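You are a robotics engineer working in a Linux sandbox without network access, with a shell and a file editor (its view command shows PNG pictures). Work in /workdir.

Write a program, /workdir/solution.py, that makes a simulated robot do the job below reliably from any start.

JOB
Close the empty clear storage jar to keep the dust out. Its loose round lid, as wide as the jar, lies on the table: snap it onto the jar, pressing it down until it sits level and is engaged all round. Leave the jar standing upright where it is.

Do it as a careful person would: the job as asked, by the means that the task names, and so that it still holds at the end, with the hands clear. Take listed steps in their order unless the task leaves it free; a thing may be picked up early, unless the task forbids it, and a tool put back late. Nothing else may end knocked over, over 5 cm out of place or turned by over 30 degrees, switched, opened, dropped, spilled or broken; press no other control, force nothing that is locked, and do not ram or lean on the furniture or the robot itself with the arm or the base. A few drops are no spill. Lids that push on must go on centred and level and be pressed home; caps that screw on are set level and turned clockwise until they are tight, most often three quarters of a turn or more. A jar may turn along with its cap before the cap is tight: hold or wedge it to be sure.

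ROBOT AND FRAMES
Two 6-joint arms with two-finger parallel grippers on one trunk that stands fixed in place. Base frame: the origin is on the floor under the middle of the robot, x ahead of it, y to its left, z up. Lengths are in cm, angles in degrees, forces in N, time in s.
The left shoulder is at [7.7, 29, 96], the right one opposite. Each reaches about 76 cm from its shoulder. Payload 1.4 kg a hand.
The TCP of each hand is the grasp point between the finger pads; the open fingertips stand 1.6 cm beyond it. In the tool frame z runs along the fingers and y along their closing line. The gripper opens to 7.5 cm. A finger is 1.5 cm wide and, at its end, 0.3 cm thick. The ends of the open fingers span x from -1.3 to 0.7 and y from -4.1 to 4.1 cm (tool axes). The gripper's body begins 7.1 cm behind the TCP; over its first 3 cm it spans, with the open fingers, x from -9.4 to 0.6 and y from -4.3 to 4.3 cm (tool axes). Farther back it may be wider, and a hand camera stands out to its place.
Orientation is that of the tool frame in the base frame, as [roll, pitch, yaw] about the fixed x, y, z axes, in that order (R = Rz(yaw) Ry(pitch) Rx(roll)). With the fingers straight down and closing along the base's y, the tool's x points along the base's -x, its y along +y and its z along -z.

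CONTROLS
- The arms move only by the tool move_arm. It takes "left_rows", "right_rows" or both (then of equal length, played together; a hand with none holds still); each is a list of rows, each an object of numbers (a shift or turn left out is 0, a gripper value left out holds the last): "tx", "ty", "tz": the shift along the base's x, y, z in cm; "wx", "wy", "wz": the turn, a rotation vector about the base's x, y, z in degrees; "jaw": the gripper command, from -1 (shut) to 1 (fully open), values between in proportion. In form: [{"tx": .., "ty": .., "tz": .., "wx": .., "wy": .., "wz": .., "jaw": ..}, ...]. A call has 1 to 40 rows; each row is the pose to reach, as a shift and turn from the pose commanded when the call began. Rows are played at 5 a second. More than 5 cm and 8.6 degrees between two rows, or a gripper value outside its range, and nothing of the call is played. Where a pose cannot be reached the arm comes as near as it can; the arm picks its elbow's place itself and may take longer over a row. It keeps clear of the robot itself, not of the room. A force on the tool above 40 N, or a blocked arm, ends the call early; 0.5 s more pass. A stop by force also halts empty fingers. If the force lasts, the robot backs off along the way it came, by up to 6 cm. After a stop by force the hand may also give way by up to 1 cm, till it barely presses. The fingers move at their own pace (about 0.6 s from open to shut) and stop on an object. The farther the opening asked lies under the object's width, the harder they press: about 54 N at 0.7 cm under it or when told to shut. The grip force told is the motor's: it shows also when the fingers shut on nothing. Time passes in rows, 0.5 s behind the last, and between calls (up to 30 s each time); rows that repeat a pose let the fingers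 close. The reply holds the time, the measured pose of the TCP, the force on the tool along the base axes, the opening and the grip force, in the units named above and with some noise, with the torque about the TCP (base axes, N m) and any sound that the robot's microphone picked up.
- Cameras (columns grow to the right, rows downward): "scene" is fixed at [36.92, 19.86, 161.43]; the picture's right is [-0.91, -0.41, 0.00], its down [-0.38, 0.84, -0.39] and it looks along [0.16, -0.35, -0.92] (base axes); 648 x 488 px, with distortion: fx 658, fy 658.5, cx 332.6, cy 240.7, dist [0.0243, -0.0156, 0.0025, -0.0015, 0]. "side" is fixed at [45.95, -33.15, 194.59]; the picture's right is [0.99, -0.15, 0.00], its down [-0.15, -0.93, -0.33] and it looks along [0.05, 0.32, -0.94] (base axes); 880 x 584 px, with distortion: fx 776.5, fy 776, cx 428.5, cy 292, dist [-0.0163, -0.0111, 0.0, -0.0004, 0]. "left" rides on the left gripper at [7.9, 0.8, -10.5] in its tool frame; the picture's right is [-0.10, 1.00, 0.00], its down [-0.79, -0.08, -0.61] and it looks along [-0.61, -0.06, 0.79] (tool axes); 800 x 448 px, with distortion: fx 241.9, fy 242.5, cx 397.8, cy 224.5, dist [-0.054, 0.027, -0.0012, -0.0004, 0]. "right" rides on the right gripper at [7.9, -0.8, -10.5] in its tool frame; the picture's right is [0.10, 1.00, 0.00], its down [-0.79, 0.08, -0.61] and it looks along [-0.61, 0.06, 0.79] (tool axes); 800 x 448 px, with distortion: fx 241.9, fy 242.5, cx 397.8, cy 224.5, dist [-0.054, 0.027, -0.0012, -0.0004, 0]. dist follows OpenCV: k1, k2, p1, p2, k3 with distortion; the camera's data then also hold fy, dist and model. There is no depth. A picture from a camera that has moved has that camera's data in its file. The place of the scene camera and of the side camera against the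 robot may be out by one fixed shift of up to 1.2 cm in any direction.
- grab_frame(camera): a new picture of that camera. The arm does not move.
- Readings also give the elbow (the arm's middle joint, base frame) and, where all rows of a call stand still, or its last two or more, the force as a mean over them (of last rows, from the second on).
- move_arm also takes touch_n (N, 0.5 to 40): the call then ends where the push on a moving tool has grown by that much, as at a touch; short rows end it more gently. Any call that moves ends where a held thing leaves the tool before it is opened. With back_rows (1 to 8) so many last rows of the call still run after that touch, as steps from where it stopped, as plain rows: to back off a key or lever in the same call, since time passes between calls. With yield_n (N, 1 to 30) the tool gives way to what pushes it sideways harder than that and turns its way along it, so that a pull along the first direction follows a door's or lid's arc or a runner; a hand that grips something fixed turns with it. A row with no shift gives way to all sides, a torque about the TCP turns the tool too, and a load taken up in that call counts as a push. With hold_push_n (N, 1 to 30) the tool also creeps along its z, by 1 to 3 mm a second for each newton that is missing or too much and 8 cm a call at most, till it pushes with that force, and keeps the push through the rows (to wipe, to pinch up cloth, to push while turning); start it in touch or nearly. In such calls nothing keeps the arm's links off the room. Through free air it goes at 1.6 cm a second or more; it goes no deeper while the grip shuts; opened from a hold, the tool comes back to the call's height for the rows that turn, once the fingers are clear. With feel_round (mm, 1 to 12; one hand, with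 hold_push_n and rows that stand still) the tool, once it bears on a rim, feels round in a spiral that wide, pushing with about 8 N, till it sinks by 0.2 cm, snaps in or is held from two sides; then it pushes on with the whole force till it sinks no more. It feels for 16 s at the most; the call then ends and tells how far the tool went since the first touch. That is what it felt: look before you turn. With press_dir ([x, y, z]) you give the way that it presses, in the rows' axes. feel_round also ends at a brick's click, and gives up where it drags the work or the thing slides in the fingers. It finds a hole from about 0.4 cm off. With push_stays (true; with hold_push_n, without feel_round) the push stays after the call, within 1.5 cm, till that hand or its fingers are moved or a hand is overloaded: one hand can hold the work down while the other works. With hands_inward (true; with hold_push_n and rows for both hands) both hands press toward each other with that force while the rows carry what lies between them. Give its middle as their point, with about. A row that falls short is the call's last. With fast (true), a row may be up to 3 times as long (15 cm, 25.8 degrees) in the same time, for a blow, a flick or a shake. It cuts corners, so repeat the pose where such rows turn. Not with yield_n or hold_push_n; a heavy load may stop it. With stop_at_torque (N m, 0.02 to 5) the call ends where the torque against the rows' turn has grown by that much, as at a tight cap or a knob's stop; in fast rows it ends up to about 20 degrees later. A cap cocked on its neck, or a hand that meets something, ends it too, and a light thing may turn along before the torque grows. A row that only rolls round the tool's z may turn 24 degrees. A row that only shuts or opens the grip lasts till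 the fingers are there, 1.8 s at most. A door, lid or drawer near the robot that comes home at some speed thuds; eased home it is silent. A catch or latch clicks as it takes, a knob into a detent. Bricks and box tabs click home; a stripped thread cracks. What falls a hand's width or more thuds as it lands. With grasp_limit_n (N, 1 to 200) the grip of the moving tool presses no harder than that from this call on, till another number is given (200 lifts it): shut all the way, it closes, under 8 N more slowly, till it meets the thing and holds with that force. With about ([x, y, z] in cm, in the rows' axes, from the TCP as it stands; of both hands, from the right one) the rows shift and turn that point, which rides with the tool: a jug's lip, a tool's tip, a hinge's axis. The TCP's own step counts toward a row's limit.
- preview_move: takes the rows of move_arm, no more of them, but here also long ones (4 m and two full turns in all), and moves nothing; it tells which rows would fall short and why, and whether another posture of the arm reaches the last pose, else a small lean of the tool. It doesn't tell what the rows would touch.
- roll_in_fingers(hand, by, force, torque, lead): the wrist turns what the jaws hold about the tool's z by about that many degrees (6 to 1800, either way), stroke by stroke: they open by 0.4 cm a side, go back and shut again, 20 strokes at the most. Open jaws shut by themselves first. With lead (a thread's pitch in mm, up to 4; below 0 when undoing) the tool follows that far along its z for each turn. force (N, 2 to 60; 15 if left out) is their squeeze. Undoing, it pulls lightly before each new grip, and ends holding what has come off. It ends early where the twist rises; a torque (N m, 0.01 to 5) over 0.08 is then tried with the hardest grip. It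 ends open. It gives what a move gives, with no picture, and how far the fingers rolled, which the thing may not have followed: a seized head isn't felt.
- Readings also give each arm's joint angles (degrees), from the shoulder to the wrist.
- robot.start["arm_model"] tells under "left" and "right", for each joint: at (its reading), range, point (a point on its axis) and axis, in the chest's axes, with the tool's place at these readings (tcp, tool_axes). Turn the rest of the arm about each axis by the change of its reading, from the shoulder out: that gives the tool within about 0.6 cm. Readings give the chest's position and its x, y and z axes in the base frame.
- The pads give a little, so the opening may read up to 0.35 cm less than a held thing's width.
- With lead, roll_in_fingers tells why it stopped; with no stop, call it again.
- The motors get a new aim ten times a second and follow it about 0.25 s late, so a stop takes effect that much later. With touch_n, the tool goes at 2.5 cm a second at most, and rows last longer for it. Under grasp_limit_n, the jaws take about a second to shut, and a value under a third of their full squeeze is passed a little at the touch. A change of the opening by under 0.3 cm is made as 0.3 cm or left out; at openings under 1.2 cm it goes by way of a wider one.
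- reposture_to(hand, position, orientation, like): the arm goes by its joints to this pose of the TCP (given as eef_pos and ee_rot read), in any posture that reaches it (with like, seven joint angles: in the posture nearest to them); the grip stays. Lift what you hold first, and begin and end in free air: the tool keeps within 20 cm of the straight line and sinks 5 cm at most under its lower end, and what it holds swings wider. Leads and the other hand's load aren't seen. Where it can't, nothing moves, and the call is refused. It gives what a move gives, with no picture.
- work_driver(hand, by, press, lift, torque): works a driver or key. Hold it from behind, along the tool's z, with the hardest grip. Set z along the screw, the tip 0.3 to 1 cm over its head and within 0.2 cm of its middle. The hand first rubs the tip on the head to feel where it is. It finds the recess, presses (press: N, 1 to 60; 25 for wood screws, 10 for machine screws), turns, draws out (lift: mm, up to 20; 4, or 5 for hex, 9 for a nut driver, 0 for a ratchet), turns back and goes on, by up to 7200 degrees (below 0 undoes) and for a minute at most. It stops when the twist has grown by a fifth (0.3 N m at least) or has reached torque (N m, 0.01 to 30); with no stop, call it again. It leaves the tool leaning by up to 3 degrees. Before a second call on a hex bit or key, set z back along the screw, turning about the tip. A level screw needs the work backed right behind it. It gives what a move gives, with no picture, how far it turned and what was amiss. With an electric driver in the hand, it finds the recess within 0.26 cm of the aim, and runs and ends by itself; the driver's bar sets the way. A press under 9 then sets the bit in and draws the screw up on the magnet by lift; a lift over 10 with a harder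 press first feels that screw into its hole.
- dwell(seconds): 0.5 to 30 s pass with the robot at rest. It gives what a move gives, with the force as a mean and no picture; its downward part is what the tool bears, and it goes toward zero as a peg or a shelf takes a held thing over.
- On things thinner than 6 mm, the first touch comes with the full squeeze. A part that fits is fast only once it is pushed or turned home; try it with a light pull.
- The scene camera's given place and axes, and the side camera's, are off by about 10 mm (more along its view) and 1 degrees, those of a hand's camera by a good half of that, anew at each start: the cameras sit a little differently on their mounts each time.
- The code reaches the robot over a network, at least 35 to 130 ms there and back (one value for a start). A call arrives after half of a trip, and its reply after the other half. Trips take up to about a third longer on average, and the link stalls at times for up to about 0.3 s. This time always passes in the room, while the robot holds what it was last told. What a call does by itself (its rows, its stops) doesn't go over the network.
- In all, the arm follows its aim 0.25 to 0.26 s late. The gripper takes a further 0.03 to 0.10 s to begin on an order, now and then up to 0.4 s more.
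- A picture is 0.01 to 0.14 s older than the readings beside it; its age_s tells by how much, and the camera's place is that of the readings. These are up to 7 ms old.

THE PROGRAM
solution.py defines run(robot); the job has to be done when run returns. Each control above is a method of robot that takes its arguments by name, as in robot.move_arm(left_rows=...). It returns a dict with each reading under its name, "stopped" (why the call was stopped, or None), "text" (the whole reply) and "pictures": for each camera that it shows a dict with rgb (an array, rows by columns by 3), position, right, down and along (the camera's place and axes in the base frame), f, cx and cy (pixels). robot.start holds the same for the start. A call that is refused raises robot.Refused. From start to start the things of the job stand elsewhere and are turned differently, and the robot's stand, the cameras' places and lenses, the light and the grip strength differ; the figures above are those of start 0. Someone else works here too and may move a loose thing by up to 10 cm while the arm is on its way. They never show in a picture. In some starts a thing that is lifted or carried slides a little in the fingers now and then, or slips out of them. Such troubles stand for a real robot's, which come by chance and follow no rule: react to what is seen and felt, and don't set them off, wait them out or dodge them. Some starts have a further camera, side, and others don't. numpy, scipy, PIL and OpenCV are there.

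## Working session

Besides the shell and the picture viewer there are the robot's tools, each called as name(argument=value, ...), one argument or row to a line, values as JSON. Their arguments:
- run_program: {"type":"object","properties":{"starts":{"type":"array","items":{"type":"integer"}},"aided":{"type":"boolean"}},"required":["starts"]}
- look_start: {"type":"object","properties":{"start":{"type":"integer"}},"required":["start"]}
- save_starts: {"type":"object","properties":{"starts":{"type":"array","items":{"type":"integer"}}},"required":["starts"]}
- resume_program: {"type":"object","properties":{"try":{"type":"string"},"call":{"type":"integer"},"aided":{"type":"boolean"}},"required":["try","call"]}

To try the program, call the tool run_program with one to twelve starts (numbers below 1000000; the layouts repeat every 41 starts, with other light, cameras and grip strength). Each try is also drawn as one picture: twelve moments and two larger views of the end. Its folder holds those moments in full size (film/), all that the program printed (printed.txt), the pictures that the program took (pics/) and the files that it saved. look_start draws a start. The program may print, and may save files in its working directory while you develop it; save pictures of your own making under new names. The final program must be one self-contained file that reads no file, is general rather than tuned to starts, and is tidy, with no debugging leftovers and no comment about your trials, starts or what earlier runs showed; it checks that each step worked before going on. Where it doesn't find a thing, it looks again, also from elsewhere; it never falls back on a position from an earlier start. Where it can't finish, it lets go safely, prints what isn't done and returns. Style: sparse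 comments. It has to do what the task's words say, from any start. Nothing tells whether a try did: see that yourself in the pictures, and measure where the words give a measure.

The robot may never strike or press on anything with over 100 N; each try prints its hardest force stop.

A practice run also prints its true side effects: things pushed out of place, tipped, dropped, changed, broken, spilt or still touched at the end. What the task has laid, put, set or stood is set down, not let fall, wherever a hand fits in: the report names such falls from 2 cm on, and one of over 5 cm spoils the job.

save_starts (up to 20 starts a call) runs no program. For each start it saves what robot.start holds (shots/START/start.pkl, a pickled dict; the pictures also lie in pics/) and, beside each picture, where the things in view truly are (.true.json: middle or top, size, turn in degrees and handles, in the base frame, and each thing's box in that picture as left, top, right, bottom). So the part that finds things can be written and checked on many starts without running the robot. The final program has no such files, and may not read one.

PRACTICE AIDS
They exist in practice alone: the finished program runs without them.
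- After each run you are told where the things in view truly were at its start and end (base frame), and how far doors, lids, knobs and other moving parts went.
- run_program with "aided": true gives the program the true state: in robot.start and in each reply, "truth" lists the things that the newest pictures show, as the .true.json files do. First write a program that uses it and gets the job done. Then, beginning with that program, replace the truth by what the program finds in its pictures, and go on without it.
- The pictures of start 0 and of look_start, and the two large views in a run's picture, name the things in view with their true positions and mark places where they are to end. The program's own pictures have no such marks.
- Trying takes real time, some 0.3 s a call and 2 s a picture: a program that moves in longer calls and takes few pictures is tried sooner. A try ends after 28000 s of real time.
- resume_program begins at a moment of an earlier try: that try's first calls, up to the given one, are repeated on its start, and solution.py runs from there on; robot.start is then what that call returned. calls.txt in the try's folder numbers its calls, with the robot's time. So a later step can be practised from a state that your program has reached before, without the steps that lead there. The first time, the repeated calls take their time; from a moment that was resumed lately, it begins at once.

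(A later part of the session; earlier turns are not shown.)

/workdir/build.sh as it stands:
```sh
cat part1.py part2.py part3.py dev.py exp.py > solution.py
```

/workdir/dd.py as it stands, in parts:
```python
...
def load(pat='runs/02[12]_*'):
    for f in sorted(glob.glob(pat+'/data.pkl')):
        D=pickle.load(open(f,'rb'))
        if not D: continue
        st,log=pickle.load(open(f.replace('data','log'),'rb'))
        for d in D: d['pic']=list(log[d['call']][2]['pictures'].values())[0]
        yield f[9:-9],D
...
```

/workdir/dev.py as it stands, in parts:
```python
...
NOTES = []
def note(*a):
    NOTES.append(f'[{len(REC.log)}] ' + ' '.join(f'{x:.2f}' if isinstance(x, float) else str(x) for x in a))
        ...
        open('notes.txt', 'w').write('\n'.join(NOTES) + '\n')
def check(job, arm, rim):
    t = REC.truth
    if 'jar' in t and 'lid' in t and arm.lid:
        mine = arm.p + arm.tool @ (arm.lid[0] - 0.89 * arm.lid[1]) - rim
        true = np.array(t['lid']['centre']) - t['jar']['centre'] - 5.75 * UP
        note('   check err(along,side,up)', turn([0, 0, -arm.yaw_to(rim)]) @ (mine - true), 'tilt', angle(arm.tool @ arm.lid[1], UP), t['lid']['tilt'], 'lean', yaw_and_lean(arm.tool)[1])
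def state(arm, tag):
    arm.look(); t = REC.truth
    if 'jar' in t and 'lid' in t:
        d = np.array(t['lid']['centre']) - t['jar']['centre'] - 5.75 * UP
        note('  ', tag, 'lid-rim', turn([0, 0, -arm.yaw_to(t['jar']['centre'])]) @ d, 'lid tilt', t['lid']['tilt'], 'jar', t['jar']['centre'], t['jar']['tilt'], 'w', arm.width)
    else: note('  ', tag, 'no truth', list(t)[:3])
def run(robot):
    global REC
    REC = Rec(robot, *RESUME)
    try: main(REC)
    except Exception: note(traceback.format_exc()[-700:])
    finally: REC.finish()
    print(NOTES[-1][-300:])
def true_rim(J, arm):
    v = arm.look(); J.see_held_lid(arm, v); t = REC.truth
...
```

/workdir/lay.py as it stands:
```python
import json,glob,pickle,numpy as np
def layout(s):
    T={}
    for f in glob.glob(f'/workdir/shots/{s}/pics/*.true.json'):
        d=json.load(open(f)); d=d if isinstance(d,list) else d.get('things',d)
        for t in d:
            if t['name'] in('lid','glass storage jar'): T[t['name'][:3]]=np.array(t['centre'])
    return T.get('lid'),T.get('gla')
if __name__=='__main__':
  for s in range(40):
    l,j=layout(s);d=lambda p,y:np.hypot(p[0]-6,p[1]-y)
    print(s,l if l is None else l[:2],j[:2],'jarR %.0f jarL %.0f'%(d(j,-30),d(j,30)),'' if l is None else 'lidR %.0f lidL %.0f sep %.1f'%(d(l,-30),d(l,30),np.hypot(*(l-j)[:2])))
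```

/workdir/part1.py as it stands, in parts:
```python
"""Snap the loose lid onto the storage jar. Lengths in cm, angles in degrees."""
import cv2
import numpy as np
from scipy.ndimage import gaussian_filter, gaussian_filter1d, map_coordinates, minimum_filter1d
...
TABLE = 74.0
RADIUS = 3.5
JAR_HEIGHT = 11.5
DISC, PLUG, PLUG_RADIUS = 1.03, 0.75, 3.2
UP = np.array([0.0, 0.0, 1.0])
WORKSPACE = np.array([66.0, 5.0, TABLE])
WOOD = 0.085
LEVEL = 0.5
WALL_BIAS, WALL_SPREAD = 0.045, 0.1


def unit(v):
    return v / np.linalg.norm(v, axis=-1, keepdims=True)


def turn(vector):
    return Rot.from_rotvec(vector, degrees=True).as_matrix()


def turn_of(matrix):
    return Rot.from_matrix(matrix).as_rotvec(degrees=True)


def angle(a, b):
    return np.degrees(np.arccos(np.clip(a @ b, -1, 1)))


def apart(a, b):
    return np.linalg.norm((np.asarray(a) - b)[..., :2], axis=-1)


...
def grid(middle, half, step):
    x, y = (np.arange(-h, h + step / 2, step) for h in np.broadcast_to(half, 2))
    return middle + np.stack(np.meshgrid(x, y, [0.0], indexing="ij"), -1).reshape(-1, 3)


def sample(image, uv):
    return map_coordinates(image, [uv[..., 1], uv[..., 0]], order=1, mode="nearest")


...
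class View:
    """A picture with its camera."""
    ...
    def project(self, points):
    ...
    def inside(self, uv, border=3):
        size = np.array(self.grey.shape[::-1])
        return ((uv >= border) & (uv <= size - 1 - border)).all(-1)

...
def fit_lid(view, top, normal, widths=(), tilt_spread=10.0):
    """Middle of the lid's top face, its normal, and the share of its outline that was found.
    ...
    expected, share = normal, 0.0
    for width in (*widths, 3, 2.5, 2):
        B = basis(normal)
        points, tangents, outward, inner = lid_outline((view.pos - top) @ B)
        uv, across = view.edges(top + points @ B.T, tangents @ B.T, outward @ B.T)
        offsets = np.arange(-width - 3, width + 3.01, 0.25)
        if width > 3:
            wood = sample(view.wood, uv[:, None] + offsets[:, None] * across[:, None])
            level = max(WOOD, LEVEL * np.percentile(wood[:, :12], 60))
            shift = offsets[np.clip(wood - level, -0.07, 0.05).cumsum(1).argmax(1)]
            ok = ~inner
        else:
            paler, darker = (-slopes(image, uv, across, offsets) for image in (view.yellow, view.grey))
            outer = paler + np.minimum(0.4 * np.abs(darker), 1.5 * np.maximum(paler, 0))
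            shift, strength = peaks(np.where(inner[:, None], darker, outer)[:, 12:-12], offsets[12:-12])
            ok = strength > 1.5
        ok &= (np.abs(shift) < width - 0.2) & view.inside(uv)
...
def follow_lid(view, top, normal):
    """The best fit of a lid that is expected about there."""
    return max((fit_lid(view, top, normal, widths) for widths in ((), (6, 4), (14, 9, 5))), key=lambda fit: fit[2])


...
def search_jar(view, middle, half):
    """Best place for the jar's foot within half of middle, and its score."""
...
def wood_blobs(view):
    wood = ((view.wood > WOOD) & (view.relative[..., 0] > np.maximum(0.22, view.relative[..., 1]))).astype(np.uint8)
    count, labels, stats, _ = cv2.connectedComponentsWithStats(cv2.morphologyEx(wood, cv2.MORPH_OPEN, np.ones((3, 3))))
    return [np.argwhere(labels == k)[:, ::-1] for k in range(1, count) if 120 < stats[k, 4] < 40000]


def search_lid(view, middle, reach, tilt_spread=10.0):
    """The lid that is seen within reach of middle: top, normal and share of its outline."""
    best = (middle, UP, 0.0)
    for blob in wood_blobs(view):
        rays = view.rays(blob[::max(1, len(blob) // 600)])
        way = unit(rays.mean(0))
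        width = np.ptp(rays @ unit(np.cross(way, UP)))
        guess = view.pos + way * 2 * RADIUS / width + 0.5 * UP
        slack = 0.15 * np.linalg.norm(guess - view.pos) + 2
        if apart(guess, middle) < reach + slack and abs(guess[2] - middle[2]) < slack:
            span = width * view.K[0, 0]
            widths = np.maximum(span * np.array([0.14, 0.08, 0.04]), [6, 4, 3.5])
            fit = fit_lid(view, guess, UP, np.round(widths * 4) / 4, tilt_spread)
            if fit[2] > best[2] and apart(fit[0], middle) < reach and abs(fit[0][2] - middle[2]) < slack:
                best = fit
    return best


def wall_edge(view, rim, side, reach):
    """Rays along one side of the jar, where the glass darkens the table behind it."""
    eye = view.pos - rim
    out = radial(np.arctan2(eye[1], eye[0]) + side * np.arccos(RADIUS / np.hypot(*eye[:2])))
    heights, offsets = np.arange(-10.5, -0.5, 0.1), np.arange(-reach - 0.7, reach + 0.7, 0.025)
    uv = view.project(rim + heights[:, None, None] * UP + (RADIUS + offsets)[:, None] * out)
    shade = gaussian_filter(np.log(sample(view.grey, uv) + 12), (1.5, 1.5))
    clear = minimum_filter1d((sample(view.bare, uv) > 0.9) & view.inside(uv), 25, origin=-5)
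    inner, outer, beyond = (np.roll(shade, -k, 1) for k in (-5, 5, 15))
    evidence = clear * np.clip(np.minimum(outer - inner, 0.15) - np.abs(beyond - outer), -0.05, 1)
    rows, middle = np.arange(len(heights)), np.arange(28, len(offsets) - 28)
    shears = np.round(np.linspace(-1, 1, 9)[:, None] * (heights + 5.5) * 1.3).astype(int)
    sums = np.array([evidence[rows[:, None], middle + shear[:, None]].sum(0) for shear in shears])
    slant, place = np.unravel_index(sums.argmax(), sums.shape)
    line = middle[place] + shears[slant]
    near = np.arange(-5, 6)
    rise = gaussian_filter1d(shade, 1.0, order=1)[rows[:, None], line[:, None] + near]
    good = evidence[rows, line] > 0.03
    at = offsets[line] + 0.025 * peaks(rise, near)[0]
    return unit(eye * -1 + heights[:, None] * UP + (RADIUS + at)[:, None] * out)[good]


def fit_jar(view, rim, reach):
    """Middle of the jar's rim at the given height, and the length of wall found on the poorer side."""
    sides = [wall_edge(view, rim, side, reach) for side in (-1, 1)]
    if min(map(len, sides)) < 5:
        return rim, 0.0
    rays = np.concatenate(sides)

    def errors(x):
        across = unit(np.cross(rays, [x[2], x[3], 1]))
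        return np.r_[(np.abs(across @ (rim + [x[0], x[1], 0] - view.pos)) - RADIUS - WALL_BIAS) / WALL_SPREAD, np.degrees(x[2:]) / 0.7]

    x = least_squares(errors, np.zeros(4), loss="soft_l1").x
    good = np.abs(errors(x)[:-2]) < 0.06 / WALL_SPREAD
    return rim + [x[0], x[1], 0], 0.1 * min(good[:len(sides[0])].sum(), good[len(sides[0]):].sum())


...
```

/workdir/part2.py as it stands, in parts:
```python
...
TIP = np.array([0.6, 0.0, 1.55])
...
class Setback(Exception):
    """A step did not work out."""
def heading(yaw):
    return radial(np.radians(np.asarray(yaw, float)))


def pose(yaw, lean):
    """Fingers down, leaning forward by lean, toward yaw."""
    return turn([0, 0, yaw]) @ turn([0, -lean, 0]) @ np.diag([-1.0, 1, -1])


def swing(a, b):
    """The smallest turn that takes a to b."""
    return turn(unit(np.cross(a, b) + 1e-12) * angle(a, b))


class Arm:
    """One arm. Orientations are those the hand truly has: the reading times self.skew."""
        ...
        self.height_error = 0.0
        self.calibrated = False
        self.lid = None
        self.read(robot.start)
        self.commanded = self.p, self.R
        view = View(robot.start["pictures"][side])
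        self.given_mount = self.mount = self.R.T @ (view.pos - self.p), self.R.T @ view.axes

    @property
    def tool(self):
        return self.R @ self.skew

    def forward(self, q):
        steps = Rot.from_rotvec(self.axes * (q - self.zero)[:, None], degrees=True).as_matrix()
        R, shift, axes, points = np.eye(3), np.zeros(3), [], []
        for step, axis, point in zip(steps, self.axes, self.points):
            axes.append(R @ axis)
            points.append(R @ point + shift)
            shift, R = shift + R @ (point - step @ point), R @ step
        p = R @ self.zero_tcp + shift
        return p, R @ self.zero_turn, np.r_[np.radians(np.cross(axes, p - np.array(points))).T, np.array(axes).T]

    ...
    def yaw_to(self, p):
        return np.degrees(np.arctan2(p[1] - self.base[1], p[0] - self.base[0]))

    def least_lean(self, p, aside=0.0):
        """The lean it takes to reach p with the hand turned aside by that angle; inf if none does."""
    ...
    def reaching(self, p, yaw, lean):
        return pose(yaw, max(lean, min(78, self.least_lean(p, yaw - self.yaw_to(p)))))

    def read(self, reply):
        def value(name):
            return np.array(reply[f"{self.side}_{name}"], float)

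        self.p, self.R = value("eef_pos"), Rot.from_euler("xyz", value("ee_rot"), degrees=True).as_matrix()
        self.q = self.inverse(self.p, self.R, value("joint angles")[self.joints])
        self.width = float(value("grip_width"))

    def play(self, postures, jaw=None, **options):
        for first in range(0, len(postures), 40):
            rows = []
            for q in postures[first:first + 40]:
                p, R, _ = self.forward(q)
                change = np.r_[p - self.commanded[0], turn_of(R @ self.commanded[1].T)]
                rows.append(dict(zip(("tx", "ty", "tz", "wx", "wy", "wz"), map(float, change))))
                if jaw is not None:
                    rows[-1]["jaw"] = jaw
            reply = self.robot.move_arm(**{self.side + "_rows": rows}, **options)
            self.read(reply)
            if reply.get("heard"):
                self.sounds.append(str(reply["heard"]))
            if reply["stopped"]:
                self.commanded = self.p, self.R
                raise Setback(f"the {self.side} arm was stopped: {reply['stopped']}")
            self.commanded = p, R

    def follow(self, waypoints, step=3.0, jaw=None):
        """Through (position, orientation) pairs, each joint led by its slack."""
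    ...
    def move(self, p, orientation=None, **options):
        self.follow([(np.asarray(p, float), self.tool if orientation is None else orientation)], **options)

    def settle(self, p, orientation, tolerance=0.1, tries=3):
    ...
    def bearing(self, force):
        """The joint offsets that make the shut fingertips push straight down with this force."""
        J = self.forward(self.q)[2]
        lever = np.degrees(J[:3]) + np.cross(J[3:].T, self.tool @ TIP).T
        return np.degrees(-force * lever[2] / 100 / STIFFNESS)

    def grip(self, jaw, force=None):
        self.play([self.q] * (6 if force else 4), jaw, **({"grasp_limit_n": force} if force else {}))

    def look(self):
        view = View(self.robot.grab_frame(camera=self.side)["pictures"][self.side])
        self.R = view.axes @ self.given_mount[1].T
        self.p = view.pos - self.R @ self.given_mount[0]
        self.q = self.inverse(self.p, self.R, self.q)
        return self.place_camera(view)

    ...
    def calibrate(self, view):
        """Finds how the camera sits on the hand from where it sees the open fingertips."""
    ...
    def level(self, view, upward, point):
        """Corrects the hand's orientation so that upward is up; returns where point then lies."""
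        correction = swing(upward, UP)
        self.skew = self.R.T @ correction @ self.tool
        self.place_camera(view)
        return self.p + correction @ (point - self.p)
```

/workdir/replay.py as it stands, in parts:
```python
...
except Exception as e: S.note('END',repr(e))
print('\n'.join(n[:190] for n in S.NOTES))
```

View /workdir/m.png

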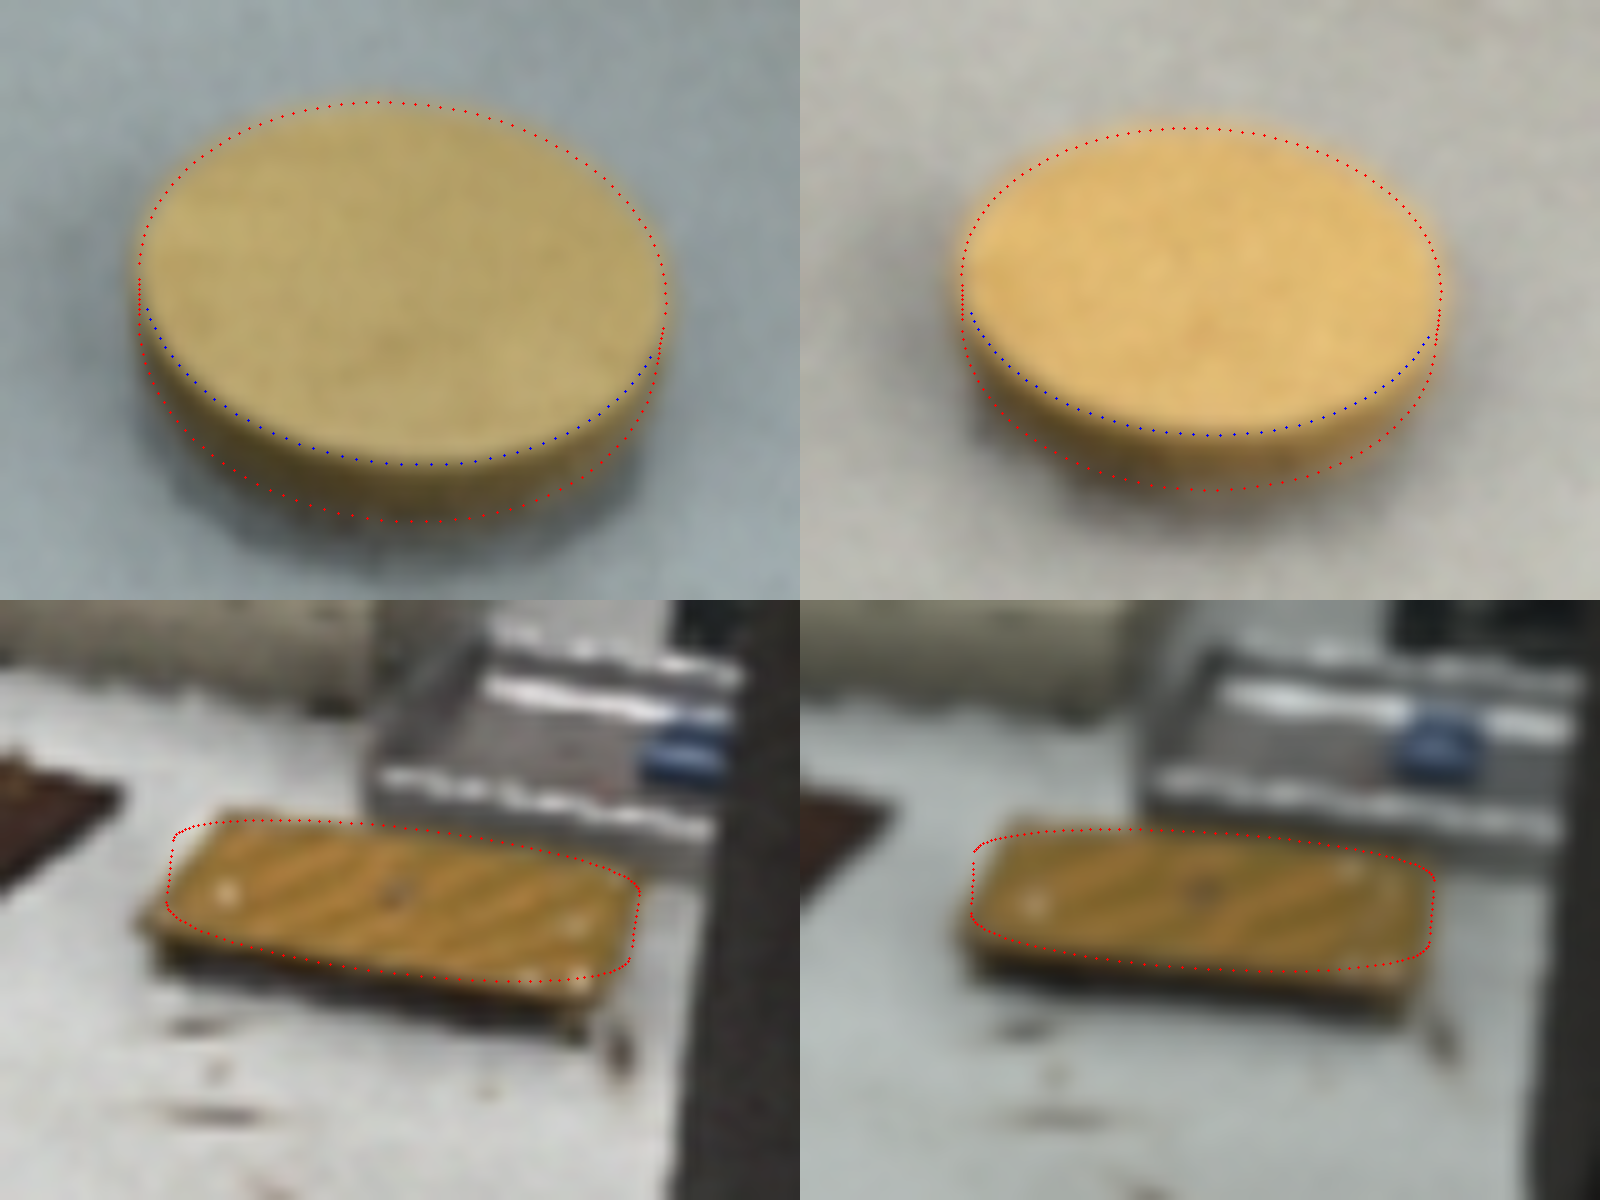

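```bash
cd /workdir && python - <<'EOF'
p=open('part1.py').read()
old=p[p.index("def search_lid("):p.index("def wall_edge(")]
new='''def search_lid(view, middle, reach, tilt_spread=10.0):
    """The lid that lies within reach of middle and about as high: top, normal and share of its outline."""
    best = (middle, UP, 0.0)
    for blob in wood_blobs(view):
        rays = view.rays(blob[::max(1, len(blob) // 600)])
        way = unit(rays.mean(0))
        width = np.ptp(rays @ unit(np.cross(way, UP)))
        guess = view.pos + way * 2 * RADIUS / width + 0.5 * UP
        slack = 0.15 * np.linalg.norm(guess - view.pos) + 2
        if apart(guess, middle) < reach + slack and abs(guess[2] - middle[2]) < slack:
            widths = np.maximum(width * view.K[0, 0] * np.array([0.14, 0.08, 0.04]), [6, 4, 3.5])
            top, normal, share = fit_lid(view, guess, UP, np.round(widths * 4) / 4, tilt_spread)
            misfit = (view.pos - top) @ normal - (view.pos - middle)[2]
            if share > best[2] and apart(top, middle) < reach and abs(misfit) < slack:
                best = top, normal, share
    return best


'''
p=p.replace(old,new).replace("LEVEL = 0.5\n","").replace("LEVEL * np.percentile","0.5 * np.percentile")
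p=p.replace("WALL_BIAS, WALL_SPREAD = 0.045, 0.1\n","WALL_EDGE = RADIUS + 0.045  # where the wall's blurred edge shows\n")
p=p.replace('''        return np.r_[(np.abs(across @ (rim + [x[0], x[1], 0] - view.pos)) - RADIUS - WALL_BIAS) / WALL_SPREAD, np.degrees(x[2:]) / 0.7]
''','''        off = np.abs(across @ (rim + [x[0], x[1], 0] - view.pos)) - WALL_EDGE
        return np.r_[off / 0.1, np.degrees(x[2:]) / 0.7]
''').replace("< 0.06 / WALL_SPREAD","< 0.6").replace("unit(eye * -1 + heights[:, None] * UP + (RADIUS + at)[:, None] * out)","unit(heights[:, None] * UP + (RADIUS + at)[:, None] * out - eye)")
open('part1.py','w').write(p)

p=open('part2.py').read()
p=p.replace('''            self.read(reply)
            if reply.get("heard"):
                self.sounds.append(str(reply["heard"]))
''','''            self.read(reply)
            self.listen(reply)
''').replace('''    def play(self, postures''','''    def listen(self, reply):
        self.sounds.extend(re.findall("snap|pop", str(reply.get("heard"))))

    def play(self, postures''').replace('''        view = View(self.robot.grab_frame(camera=self.side)["pictures"][self.side])
''','''        reply = self.robot.grab_frame(camera=self.side)
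        self.listen(reply)
        view = View(reply["pictures"][self.side])
''').replace('''    def forward(self, q):''','''    @property
    def grips_lid(self):
        return 6.4 < self.width < 7.3

    def forward(self, q):''')
open('part2.py','w').write(p)
p=open('part1.py').read().replace('import cv2\n','import re\n\nimport cv2\n');open('part1.py','w').write(p)
EOF
cat > part3.py <<'EOF'


RIM = TABLE + JAR_HEIGHT
SAFE_HEIGHT = RIM + 5.5
LID_TOP = TABLE + DISC + PLUG
SEATED_TOP = RIM + 1.1
MOST_LEAN = 50.0  # beyond it the hand's camera comes down to the table
# Points on the open hand and the lid in it (tool frame).
HULL = np.concatenate([np.linspace(a, b, 6) * [1, side, 1] for side in (-1, 1) for a, b in (
    ([0.7, 4.1, 1.6], [2, 7, -5]), ([-1.3, 4.1, 1.6], [-3, 7, -5]), ([2, 7, -5], [3, 5, -14]),
    ([-3, 7, -5], [-9.4, 4.3, -7.1]), ([-9.4, 4.3, -7.1], [-9.4, 0, -7.1]), ([-9.4, 4.3, -7.1], [-8, 4.3, -22]),
    ([3, 5, -14], [0, 4.3, -24]), ([9.5, 2.5, -10], [3, 2.5, -12]), ([2, 0, 2], [2, 3.5, 0]),
    ([-2, 0, 4], [-2, 3.5, 2]))])


def hand_at(top, yaw, lean, below=1.15):
    """TCP that puts the fingertips just beyond the lid's middle and so far below its top."""
    return top + 0.35 * heading(yaw) - below * UP - pose(yaw, lean) @ TIP


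def yaw_and_lean(orientation):
    side = orientation[:, 1]
    yaw = np.degrees(np.arctan2(-side[0], side[1]))
    return yaw, np.degrees(np.arctan2(orientation[:, 2] @ heading(yaw), -orientation[2, 2]))


def agreed(findings):
    """The mean of the findings that lie near the most certain one."""
    if not findings:
        return None
    best = max(findings, key=lambda finding: finding[0])[1]
    return np.mean([place for _, place in findings if apart(place, best) < 6], 0)


class Job:
    def __init__(self, robot):
        self.robot, self.sounds = robot, []
        self.arms = [Arm(robot, side, self.sounds) for side in ("right", "left")]
        self.fixed = [name for name in ("side", "scene") if name in robot.start["pictures"]]
        self.lid = self.jar = None
        self.table_views = []
        self.closer = None
        self.on_jar = False
        self.presses = 0
        self.aim = np.zeros(3)

    # Finding the things and a way to them

    def survey(self, views):
        lids, jars, self.table_views = [], [], []
        for view in views:
            top, _, share = search_lid(view, WORKSPACE + (LID_TOP - TABLE) * UP, 45, tilt_spread=3)
            note('   lid', top, share)
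            if share > 0.55:
                top = view.pos + (top - view.pos) * (view.pos[2] - LID_TOP) / (view.pos[2] - top[2])
                lids.append((share, top))
                self.table_views.append((view, top))
            foot, score = search_jar(view, WORKSPACE, (22, 36))
            note('   jar', foot, score)
            if score > 0.48:
                jars.append((score, foot))
        self.lid, self.jar = agreed(lids), agreed(jars)
        self.table_views = [(view, top - self.lid) for view, top in self.table_views if apart(top, self.lid) < 6]
        note('survey', self.lid, self.jar)
        return bool(lids and jars)

    def find_things(self):
        if self.survey([View(self.robot.grab_frame(camera=name)["pictures"][name]) for name in self.fixed]):
            return
        for arm in self.arms:
            self.park(arm)
        views = [View(self.robot.grab_frame(camera=name)["pictures"][name]) for name in self.fixed]
        for arm in self.arms:
            if self.survey(views):
                return
            arm.move([44, 0.4 * arm.base[1], 99], pose(0, 12), step=4, jaw=1)
            views.append(arm.look())
            self.park(arm)
        if not self.survey(views):
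            raise Setback(f"the {'lid' if self.lid is None else 'jar'} is not found")

    def clearance(self, p, orientation):
        points = p + HULL @ orientation.T
        beside = np.maximum(apart(points, self.jar) - RADIUS, 0)
        return np.hypot(beside, np.maximum(points[:, 2] - RIM, 0)).min()

    def grasp_way(self, arm, top, lean, most=MOST_LEAN, least_room=1.2):
        """Best (merit, yaw, lean) for the hand at a lid on the table, or None."""
        best = None
        for aside in (0, 8, -8, 16, -16, 24, -24, 32, -32):
            yaw = arm.yaw_to(top) + aside
            needed = max(lean, arm.least_lean(hand_at(top, yaw, 45) + 0.5 * heading(yaw), aside))
            if needed > most:
                continue
            p = hand_at(top, yaw, needed)
            room = min(self.clearance(p + h * (UP - 0.4 * heading(yaw)), pose(yaw, needed)) for h in (0, 3, 7))
            merit = min(room, 4) - 0.04 * abs(aside) - 0.1 * max(0, needed - 42)
            if room > least_room and (best is None or merit > best[0]):
                best = merit, yaw, needed
            if room > 4:
                break
        return best

    def free_spots(self):
        spots = grid(np.array([self.lid[0] - 4, 0, LID_TOP]), (14, 20), 2.0)
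        patch = grid((TABLE - LID_TOP) * UP, 6, 1.0)
        patch = patch[apart(patch, np.zeros(3)) < 5.8]
        free = np.zeros(len(spots), bool)
        for view, shift in self.table_views:
            points = spots[:, None] + patch
            uv = view.project(points + shift)
            bare = (sample(view.bare, uv) > 0.5) | (apart(points, self.lid) < RADIUS + 1.5)
            free |= (bare & view.inside(uv)).mean(1) > 0.97
        return spots[free]

    def relay_spot(self, giver, taker):
        """Best (merit, spot, giver's lean) for leaving the lid to the other arm, or None."""
        best = None
        for spot in self.free_spots():
            take = self.grasp_way(taker, spot, self.carry_lean(taker))
            give = take and self.grasp_way(giver, spot, 36)
            if give:
                merit = min(take[0], give[0]) + 0.2 * (take[0] + give[0]) - 0.03 * apart(spot, self.lid)
                if best is None or merit > best[0]:
                    best = merit, spot, give[2]
        return best

    def jar_lean(self, arm):
        return arm.least_lean(self.jar + (JAR_HEIGHT + 2) * UP)

    def carry_lean(self, arm):
        return float(np.clip(self.jar_lean(arm) + 2, 34, 47))

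    def plan(self):
        """The arm that is to close the jar, and the spot and lean for passing the lid to it, if needed."""
        routes = []
        for closer, other in (self.arms, self.arms[::-1]):
            if self.jar_lean(closer) > 72:
                continue
            strain = max(0, self.jar_lean(closer) - 46)
            direct = self.grasp_way(closer, self.lid, self.carry_lean(closer), MOST_LEAN + 5, least_room=0)
            if direct:
                steep = max(0, direct[2] - MOST_LEAN)
                routes.append((strain + steep * abs(direct[1]) / 6 + 5 * max(0, 0.8 - direct[0]), closer, None))
            if (not direct or steep) and self.grasp_way(other, self.lid, 36, MOST_LEAN + 5, least_room=0):
                relay = self.relay_spot(other, closer)
                if relay:
                    routes.append((strain + 7 - min(relay[0], 3), closer, relay[1:]))
        note('routes', [(round(float(c), 1), a.side, r) for c, a, r in routes])
        if not routes:
            raise Setback("no arm reaches both the lid and the jar")
        return min(routes, key=lambda route: route[0])[1:]

    # Moving about

    def above(self, arm, p, orientation):
        yaw, lean = yaw_and_lean(orientation)
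        high = np.r_[p[:2], max(SAFE_HEIGHT + arm.height_error, p[2])] - 2.5 * heading(yaw)
        return high, arm.reaching(high, yaw, lean)

    def travel(self, arm, p, orientation):
        """Straight there, or over the top where the jar is in the way."""
        twist = turn_of(orientation @ arm.tool.T)
        room = [self.clearance(arm.p + t * (p - arm.p) - arm.height_error * UP, turn(t * twist) @ arm.tool)
                for t in np.linspace(0, 1, 25)]
        waypoints = []
        if min(room) < min(3, room[0] - 0.3, room[-1] - 0.3):
            waypoints = [self.above(arm, place, turned) for place, turned in ((arm.p, arm.tool), (p, orientation))
                         if place[2] < SAFE_HEIGHT + arm.height_error - 1]
        arm.follow(waypoints + [(p, orientation)])

    def park(self, arm):
        home = np.array([30, arm.base[1], 100.0])
        if apart(arm.p, home) > 8:
            high, orientation = self.above(arm, arm.p, arm.tool)
            arm.follow([(high, orientation), (home, pose(0, 10))], step=4)

    # The lid on the table

    def see_lid(self, arm, view, reach):
        """The lid as this hand sees it; lying flat, it also shows the hand which way is up."""
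        expected = self.lid + arm.height_error * UP
        top, normal, share = search_lid(view, expected, reach)
        if reach < 10:
            top, normal, share = max((top, normal, share), follow_lid(view, expected, UP), key=lambda fit: fit[2])
        note('see_lid', arm.side, top, normal, share)
        if share < 0.55 or angle(normal, UP) > 13:
            raise Setback("the lid is not seen lying flat where it was")
        top = arm.level(view, normal, top)
        arm.height_error = top[2] - LID_TOP
        self.lid = np.r_[top[:2], LID_TOP]
        return top

    def approach_lid(self, arm):
        for back in (14, 11, 17, 8):
            yaw = np.clip(arm.yaw_to(self.lid), -20, 20)
            p = np.r_[self.lid[:2], SAFE_HEIGHT] - back * heading(yaw)
            self.travel(arm, p, arm.reaching(p, yaw, 22))
            view = arm.look()
            if not arm.calibrated:
                arm.calibrate(view)
            top = self.see_lid(arm, view, 16)
            foot, score = search_jar(view, self.jar + arm.height_error * UP, 12)
            note('jar from lid', foot, score, self.jar)
            if score > 0.5:
                self.jar = np.r_[foot[:2], TABLE]
            if arm.calibrated:
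                return top
        raise Setback(f"the {arm.side} camera does not show the fingertips")

    def pick(self, arm, lean):
        top = self.approach_lid(arm)
        for rise, reach in ((7, 5), (2.4, 2)):
            way = self.grasp_way(arm, self.lid, lean, MOST_LEAN + 6, least_room=0.3)
            if way is None:
                raise Setback("there is no way to the lid")
            _, yaw, needed = way
            p = hand_at(top, yaw, needed) + rise * (UP - 0.4 * heading(yaw))
            self.travel(arm, p, arm.reaching(p, yaw, needed))
            top = self.see_lid(arm, arm.look(), reach)
        p, orientation = hand_at(top, yaw, needed) + 1.5 * UP - 0.3 * heading(yaw), pose(yaw, needed)
        arm.move(p, orientation, step=1)
        arm.settle(p, orientation, tolerance=0.2, tries=1)
        top = self.see_lid(arm, arm.look(), 1)
        self.grasp(arm, top, UP, hand_at(top, yaw, needed), orientation)

    def grasp(self, arm, top, normal, p, orientation):
        arm.move(p, orientation, step=0.6)
        arm.settle(p, orientation, tolerance=0.2, tries=2)
        note('at grasp', arm.p - p, 'lean', yaw_and_lean(orientation)[1], 'skew', turn_of(arm.skew))
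        arm.grip(-1, force=25)
        note('width', arm.width)
        if not arm.grips_lid:
            raise Setback("the lid is not in the fingers")
        arm.lid, self.on_jar = (arm.tool.T @ (top - arm.p), arm.tool.T @ normal), False
        arm.move(arm.p + 3 * UP - heading(yaw_and_lean(orientation)[0]), step=1)
        self.see_held_lid(arm, arm.look())

    def see_held_lid(self, arm, view):
        top, normal, share = follow_lid(view, arm.p + arm.tool @ arm.lid[0], arm.tool @ arm.lid[1])
        if share < 0.7:
            top, normal, share = max((top, normal, share), follow_lid(view, top, normal),
                                     follow_lid(view, top + 0.5 * normal, normal), key=lambda fit: fit[2])
        note('held', arm.tool.T @ (top - arm.p), arm.tool.T @ normal, share)
        if share < 0.5 or not arm.grips_lid:
            raise Setback("the lid is not seen in the fingers")
        arm.lid = arm.tool.T @ (top - arm.p), arm.tool.T @ normal

    def hand_for_lid(self, arm, top, normal, yaw):
        """The hand's pose that brings the held lid to top, facing along normal."""
        orientation = pose(yaw, 45)
        orientation = swing(orientation @ arm.lid[1], normal) @ orientation
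        return top - orientation @ arm.lid[0], orientation

    def set_down(self, arm, spot):
        way = self.grasp_way(arm, spot, min(MOST_LEAN, yaw_and_lean(arm.tool)[1]), MOST_LEAN + 8, least_room=0)
        yaw, top = way[1] if way else arm.yaw_to(spot), spot + arm.height_error * UP
        p, orientation = self.hand_for_lid(arm, top, UP, yaw)
        self.travel(arm, p + 2.5 * UP, orientation)
        with contextlib.suppress(Setback):
            self.see_held_lid(arm, arm.look())
        p, orientation = self.hand_for_lid(arm, top, UP, yaw)
        arm.move(p - 0.3 * UP, orientation, step=0.6)
        note('set down', arm.p - p)
        arm.grip(1)
        arm.lid, self.lid = None, spot
        arm.move(arm.p + 3 * UP - heading(yaw), step=1)

    def fetch(self):
        """Ends with the lid in the hand that is to close the jar."""
        self.find_things()
        self.closer, relay = self.plan()
        other = self.arms[self.closer is self.arms[0]]
        if relay:
            self.park(self.closer)
            self.pick(other, relay[1])
            self.set_down(other, relay[0])
            self.see_lid(other, other.look(), 3)
        self.park(other)
        self.pick(self.closer, self.carry_lean(self.closer))

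    # The lid on the jar

    def tilted(self, arm, rim, tilt, ahead, dip):
        """The hand's pose with the lid's near edge low, its plug so far ahead of the mouth's near wall and dipped in.
        The tilt grows where the arm would not reach."""
        yaw = arm.yaw_to(rim)
        forward = heading(yaw)
        for slant in np.radians(np.arange(tilt, 32, 0.5)):
            normal = np.cos(slant) * UP - np.sin(slant) * forward
            uphill = np.sin(slant) * UP + np.cos(slant) * forward
            lowest = rim + (ahead - PLUG_RADIUS) * forward - dip * UP
            p, orientation = self.hand_for_lid(arm, lowest + (DISC + PLUG) * normal + PLUG_RADIUS * uphill, normal, yaw)
            if arm.least_lean(p) <= yaw_and_lean(orientation)[1]:
                return p, orientation
        raise Setback("the jar is out of reach")

    def find_jar(self, arm):
        rim = self.jar + (JAR_HEIGHT + arm.height_error + 0.1) * UP
        arm.follow([self.above(arm, arm.p, arm.tool)])
        for ahead, aside in ((-13, 0), (-22, 0), (-16, 8), (-16, -8)):
            self.travel(arm, *self.tilted(arm, rim + aside * heading(arm.yaw_to(rim) + 90), 0, ahead, -7))
            view = arm.look()
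            self.see_held_lid(arm, view)
            foot, score = search_jar(view, rim - JAR_HEIGHT * UP, 13)
            found, length = fit_jar(view, foot + JAR_HEIGHT * UP, 1.0)
            note('find_jar', foot, score, found, length)
            if score > 0.45 and length > 2:
                self.jar = np.r_[found[:2], TABLE]
                return found
        raise Setback("the jar is not in sight")

    def see_jar(self, arm, rim, reach):
        view = arm.look()
        self.see_held_lid(arm, view)
        found, length = fit_jar(view, rim, reach)
        note('see_jar', found, length)
        check(self, arm, found)
        return found, length

    def put_on(self, arm):
        rim = self.find_jar(arm)
        self.travel(arm, *self.tilted(arm, rim, 0, -3.5, -4.5))
        rim, length = self.see_jar(arm, rim, 1.5)
        if length < 2:
            raise Setback("the jar is no longer where it was")
        tilt = np.clip(68 - angle(arm.lid[1], -UP), 7, 18)
        arm.move(*self.tilted(arm, rim + self.aim, tilt, 0.3, -1.6), step=1.5)
        found, length = self.see_jar(arm, rim, 0.8)
        if length > 1.5:
            rim = found
        arm.move(*self.tilted(arm, rim + self.aim, tilt, 0.3, -0.7), step=0.5)
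        for _ in range(5):
            arm.settle(*self.tilted(arm, rim + self.aim, tilt, 0.3, -0.7))
            found, length = self.see_jar(arm, rim, 0.6)
            if length < 0.8:
                raise Setback("the jar is no longer where it was")
            rim = rim + (found - rim) * min(1, length / 2)
            if apart(self.tilted(arm, rim + self.aim, tilt, 0.3, -0.7)[0], arm.p) < 0.15:
                break
        self.jar = np.r_[rim[:2], TABLE]
        self.sounds.clear()
        arm.follow([self.tilted(arm, rim + self.aim, tilt, *stroke) for stroke in ((0.3, 0), (0.05, 1))], step=0.3)
        state(arm, 'held')
        arm.grip(1)
        arm.lid, self.on_jar, self.presses = None, True, 0
        arm.move(arm.p + 2 * UP - heading(arm.yaw_to(rim)), step=0.7)

    def inspect(self, arm):
        """Top and normal of the lid on the jar."""
        expected = self.jar + (SEATED_TOP - TABLE + arm.height_error) * UP
        yaw = arm.yaw_to(expected)
        for rise, back in ((4.5, 4.5), (8, 10)):
            p = expected + rise * UP - back * heading(yaw)
            arm.move(p, arm.reaching(p, yaw, 38), step=1.5)
            view = arm.look()
            top, normal, share = max(follow_lid(view, expected, UP), search_lid(view, expected, 13), key=lambda fit: fit[2])
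            note('inspect', top - expected, np.degrees(normal[:2]), share); tell()
            if share > 0.55 and abs(top[2] - expected[2]) < 3:
                self.jar = np.r_[top[:2], TABLE]
                return top, normal
        self.on_jar = False
        raise Setback("the lid is not on the jar")

    def take_off(self, arm, top, normal):
        """Lifts a lid that lies askew. Its high side stood out over the rim, so the next aim lies the other way."""
        self.aim = np.clip(self.aim + 0.17 * unit(normal * [1, 1, 0]), -0.3, 0.3)
        arm.height_error = top[2] - SEATED_TOP - 0.02 * angle(normal, UP)
        yaw = arm.yaw_to(top)
        lean = max(self.carry_lean(arm), arm.least_lean(hand_at(top, yaw, 55, 0.75) + 0.3 * heading(yaw)))
        arm.move(hand_at(top, yaw, lean, 0.75) + 2.5 * UP - 0.5 * heading(yaw), pose(yaw, lean), step=1, jaw=1)
        closer_look = follow_lid(arm.look(), top, normal)
        note('take off', closer_look[0] - top, closer_look[2], 'lean', lean)
        if closer_look[2] > 0.6:
            top, normal, _ = closer_look
        self.grasp(arm, top, normal, hand_at(top, yaw, lean, 0.75), pose(yaw, lean))

    def press(self, arm, top):
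        """Shut fingertips on the lid's middle; the soft joints are wound up so that they push straight down."""
        force = min(14 + 3 * self.presses, 20)
        self.presses += 1
        yaw = arm.yaw_to(top)
        orientation = arm.reaching(top + 0.5 * UP - heading(yaw), yaw, 40)
        p = top - orientation @ TIP
        arm.grip(-1, force=25)
        arm.follow([(p + 2 * UP, orientation)], step=1)
        arm.move(p + 0.3 * UP, orientation, step=0.4)
        note('press', arm.p - p, force)
        forces = np.r_[np.linspace(0, 2, 8), np.linspace(3, force, 12), [force] * 4, np.linspace(force, 0, 10)]
        arm.play(arm.q + forces[:, None] * arm.bearing(1.0))
        arm.move(p + 2.5 * UP - heading(yaw), orientation, step=1)

    @property
    def snapped(self):
        return self.sounds[-1:] == ["snap"]

    def close_jar(self):
        """Goes on from wherever the lid is; returns when it has snapped in and sits level."""
        if not self.on_jar:
            if not (self.closer and self.closer.lid):
                self.fetch()
            self.put_on(self.closer)
        while True:
            top, normal = self.inspect(self.closer)
            tilt = angle(normal, UP)
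            if self.presses and self.snapped and tilt < 4:
                return
            if tilt > (3 if self.presses else 6) and not self.snapped or tilt > 6:
                self.take_off(self.closer, top, normal)
                raise Setback("the lid lay askew")
            if self.presses >= 3:
                raise Setback("the lid does not snap in")
            self.press(self.closer, top)

    def regroup(self, keep_lid):
        """After a setback: a held lid is kept or set down, and empty hands are drawn back."""
        for arm in self.arms:
            arm.play([arm.q] * 2)
            if arm.lid and not arm.grips_lid:
                arm.lid = None
                self.on_jar = arm is self.closer and apart(arm.p, self.jar) < RADIUS + 1
            if arm.lid and not (keep_lid and arm is self.closer):
                self.set_down(arm, self.lid)
            if not arm.lid:
                if arm.width > 1:
                    arm.grip(1)
                if self.on_jar and arm is self.closer:
                    arm.follow([self.above(arm, arm.p, arm.tool)], step=1.5)
                else:
                    self.park(arm)
                arm.grip(1)


def close(robot):
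    job = Job(robot)
    trouble, holding = None, 0
    for attempt in range(9):
        try:
            if attempt:
                holding = (holding + 1) % 3 if job.closer and job.closer.lid else 0
                job.regroup(keep_lid=holding > 0)
            job.close_jar()
            trouble = None
            break
        except (Setback, robot.Refused) as setback:
            trouble = setback
            note('SETBACK', setback)
            print(f"Setback: {setback}.")
    for _ in range(3):
        with contextlib.suppress(Setback, robot.Refused):
            if trouble:
                job.on_jar = False
                job.regroup(keep_lid=False)
            for arm in job.arms:
                job.park(arm)
            break
    print(f"Not done: the jar is not closed, as {trouble}." if trouble else "The lid is snapped on and sits level.")
EOF
sed -i 's/^import re$/import contextlib\nimport re/' part1.py
python - <<'EOF'
p=open('/workdir/dev.py').read()
old=p[p.index("def check("):p.index("def run(")]
new='''def check(job, arm, rim):
    t = REC.truth
    if 'jar' in t and 'lid' in t and arm.lid:
        mine = arm.p + arm.tool @ (arm.lid[0] - 0.89 * arm.lid[1]) - rim
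        true = np.array(t['lid']['centre']) - t['jar']['centre'] - 5.75 * UP
        note('   check err', turn([0, 0, -arm.yaw_to(rim)]) @ (mine - true), 'tilt', angle(arm.tool @ arm.lid[1], UP), t['lid']['tilt'], 'lean', yaw_and_lean(arm.tool)[1])
def tell(tag=''):
    t = REC.truth
    if 'jar' in t and 'lid' in t: note('   T', tag, 'lid-rim', np.array(t['lid']['centre']) - t['jar']['centre'] - 5.75 * UP, 'tilt', t['lid']['tilt'], 'jar', t['jar']['centre'], t['jar']['tilt'])
def state(arm, tag):
    if REC.truth: arm.look(); tell(tag)
'''
p=p.replace(old,new).replace("    print(NOTES[-1][-300:])\n","    print('\\n'.join(n[:150] if 'Traceback' not in n else n for n in NOTES if any(k in n for k in SHOW)))\n")
open('/workdir/dev.py','w').write(p)
EOF
cat > exp.py <<'EOF'
RESUME = ()
SHOW = ('HEARD', 'STOP', 'Traceback', 'inspect')
main = close
EOF
sh build.sh; python -c "import solution"; cat t12.py
```

```text
import pickle,time,types,sys
exec(open('part1.py').read());exec(open('part2.py').read());exec(open('part3.py').read())
np.set_printoptions(precision=1,suppress=True,linewidth=200)
out=[]
def note(*a): out.append(' '.join(map(str,a)))
for s in range(40):
    out.clear();t=time.time()
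    r=types.SimpleNamespace(start=pickle.load(open(f'shots/{s}/start.pkl','rb')))
    J=Job(r);J.survey(r.start['pictures']);J.surveyed_lid=J.lid
    try: a,rel=J.plan()
    except Setback as e: print('   FAIL',e)
    print(s,J.lid[:2],J.jar[:2],[J.jar_lean(a) for a in J.arms],out[-1].replace('array','').replace('np.float64',''),len(J.free_spots()),'%.0fs'%(time.time()-t))
```

```bash
cd /workdir && cat > t12.py <<'EOF'
import pickle,time,types,sys,numpy as np
import solution as S
from lay import layout
from multiprocessing import Pool
np.set_printoptions(precision=1,suppress=True,linewidth=200)
def one(s):
    out=[];S.note=lambda *a: out.append(a);t=time.time()
    r=types.SimpleNamespace(start=pickle.load(open(f'shots/{s}/start.pkl','rb')))
    J=S.Job(r);ok=J.survey([S.View(r.start['pictures'][n]) for n in J.fixed])
    if not ok: return f'{s} NOT FOUND {out}'
    lids=' '.join('%.2f z%.0f'%(a[2],a[1][2]) for a in out if a[0]=='   lid')
    try: a,rel=J.plan()
    except S.Setback as e: return f'{s} FAIL'
    l,j=layout(s)
    return f"{s} {lids} e{0 if l is None else S.apart(l,J.lid):.1f},{S.apart(j,J.jar):.1f} {[(c,sd[0],r and r[0][:2].round().tolist()) for c,sd,r in out[-1][1]]} {time.time()-t:.0f}s"
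with Pool(2) as P: print('\n'.join(P.map(one,range(40))))
EOF
time python t12.py
```

```text
0 0.88 z72 0.79 z74 e0.0,1.5 [(14.0, 'r', None), (4.0, 'l', [60.0, -6.0])] 3s
1 0.79 z74 0.71 z75 e0.7,0.7 [(4.0, 'l', [59.0, -6.0])] 3s
2 0.83 z72 0.76 z73 e0.9,1.1 [(9.0, 'r', None), (0.0, 'l', None)] 2s
3 0.74 z74 0.79 z73 e0.7,0.9 [(11.0, 'r', None), (0.0, 'l', None)] 2s
4 0.82 z73 0.66 z75 e0.2,0.4 [(5.0, 'r', None), (33.6, 'l', None), (4.0, 'l', [55.0, -12.0])] 2s
5 0.78 z73 0.73 z74 e0.7,0.7 [(19.0, 'r', None), (0.0, 'l', None)] 2s
6 0.78 z74 1.00 z70 e0.6,1.0 [(14.0, 'r', None), (4.0, 'l', [60.0, -6.0])] 2s
7 0.76 z75 0.74 z75 e0.6,0.2 [(1.0, 'r', None), (4.0, 'l', [57.0, -10.0])] 2s
8 0.59 z72 0.72 z76 e0.7,0.5 [(13.5, 'r', None), (4.0, 'l', [59.0, -6.0])] 2s
9 0.99 z75 0.70 z73 e0.4,0.7 [(4.0, 'l', [58.0, -12.0])] 2s
10 0.99 z70 e0.6,0.0 [(6.5, 'r', None), (0.0, 'l', None)] 1s
11 1.00 z74 e2.3,2.0 [(13.9, 'l', None), (12.0, 'l', [60.0, -10.0])] 2s
12 1.00 z72 0.71 z74 e0.0,0.3 [(10.5, 'l', [61.0, -8.0])] 3s
13 1.00 z70 1.00 z76 e1.0,1.5 [(4.0, 'l', [65.0, 0.0])] 3s
14 0.88 z75 0.79 z68 e0.7,0.5 [(5.0, 'l', [62.0, -6.0])] 3s
15 1.00 z69 0.96 z71 e1.2,1.3 [(0.0, 'r', None)] 2s
16 1.00 z75 0.72 z72 e1.2,1.0 [(6.5, 'l', None)] 2s
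17 1.00 z75 0.76 z76 e1.1,1.2 [(7.5, 'r', None)] 2s
18 1.00 z73 0.70 z73 e0.1,0.4 [(0.0, 'l', None)] 2s
19 1.00 z73 0.70 z73 e1.3,1.0 [(12.9, 'l', None), (4.0, 'l', [63.0, -4.0])] 3s
20 0.75 z74 0.68 z74 e1.3,1.7 [(24.5, 'r', None), (4.0, 'l', [63.0, -2.0])] 2s
21 0.37 z63 0.77 z76 e3.0,0.7 [(16.0, 'r', None), (4.0, 'l', [54.0, -14.0])] 2s
22 0.80 z73 0.78 z73 e1.3,1.2 [(0.5, 'r', None), (4.0, 'l', [47.0, -18.0])] 2s
23 0.87 z72 0.71 z73 e0.9,1.1 [(18.0, 'l', [59.0, -10.0])] 2s
24 0.76 z75 0.77 z76 e1.0,1.2 [(1.0, 'r', None), (16.5, 'l', [56.0, -14.0])] 2s
25 1.00 z72 0.68 z73 e0.0,1.2 [(6.5, 'l', [62.0, -6.0])] 2s
26 0.76 z75 0.83 z72 e0.0,0.9 [(19.0, 'r', None)] 1s
27 1.00 z75 0.65 z74 e1.0,0.8 [(4.0, 'l', [65.0, 0.0])] 2s
28 0.82 z73 0.71 z74 e0.0,0.9 [(4.0, 'l', [61.0, -6.0])] 2s
29 0.89 z71 0.65 z74 e0.6,0.8 [(18.0, 'r', None), (4.0, 'l', [60.0, -6.0])] 2s
30 0.90 z72 0.45 z76 e0.5,0.6 [(0.0, 'r', None), (0.0, 'l', None)] 2s
31 0.89 z73 0.76 z74 e0.0,0.6 [(19.5, 'r', None)] 1s
32 1.00 z74 0.82 z75 e0.8,0.7 [(0.0, 'l', None)] 2s
33 0.88 z73 0.78 z72 e1.1,1.2 [(30.0, 'l', [61.0, -8.0])] 2s
34 1.00 z72 0.70 z73 e0.9,0.7 [(4.0, 'l', [60.0, -6.0])] 2s
35 0.83 z70 0.77 z72 e0.0,0.8 [(20.5, 'r', None), (4.0, 'l', [60.0, -6.0])] 2s
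36 0.99 z73 0.70 z75 e1.6,1.3 [(14.1, 'l', None), (10.0, 'l', [62.0, -6.0])] 2s
37 0.85 z70 0.93 z74 e0.0,0.2 [(21.0, 'r', None), (4.0, 'l', [60.0, -6.0])] 3s
38 1.00 z70 0.74 z72 e0.0,0.6 [(22.5, 'l', [63.0, -6.0])] 2s
39 0.83 z72 1.00 z76 e0.7,0.5 [(14.0, 'r', None), (10.0, 'l', [60.0, -10.0])] 2s
real	0m41.449s
user	1m15.079s
sys	0m4.940s
```

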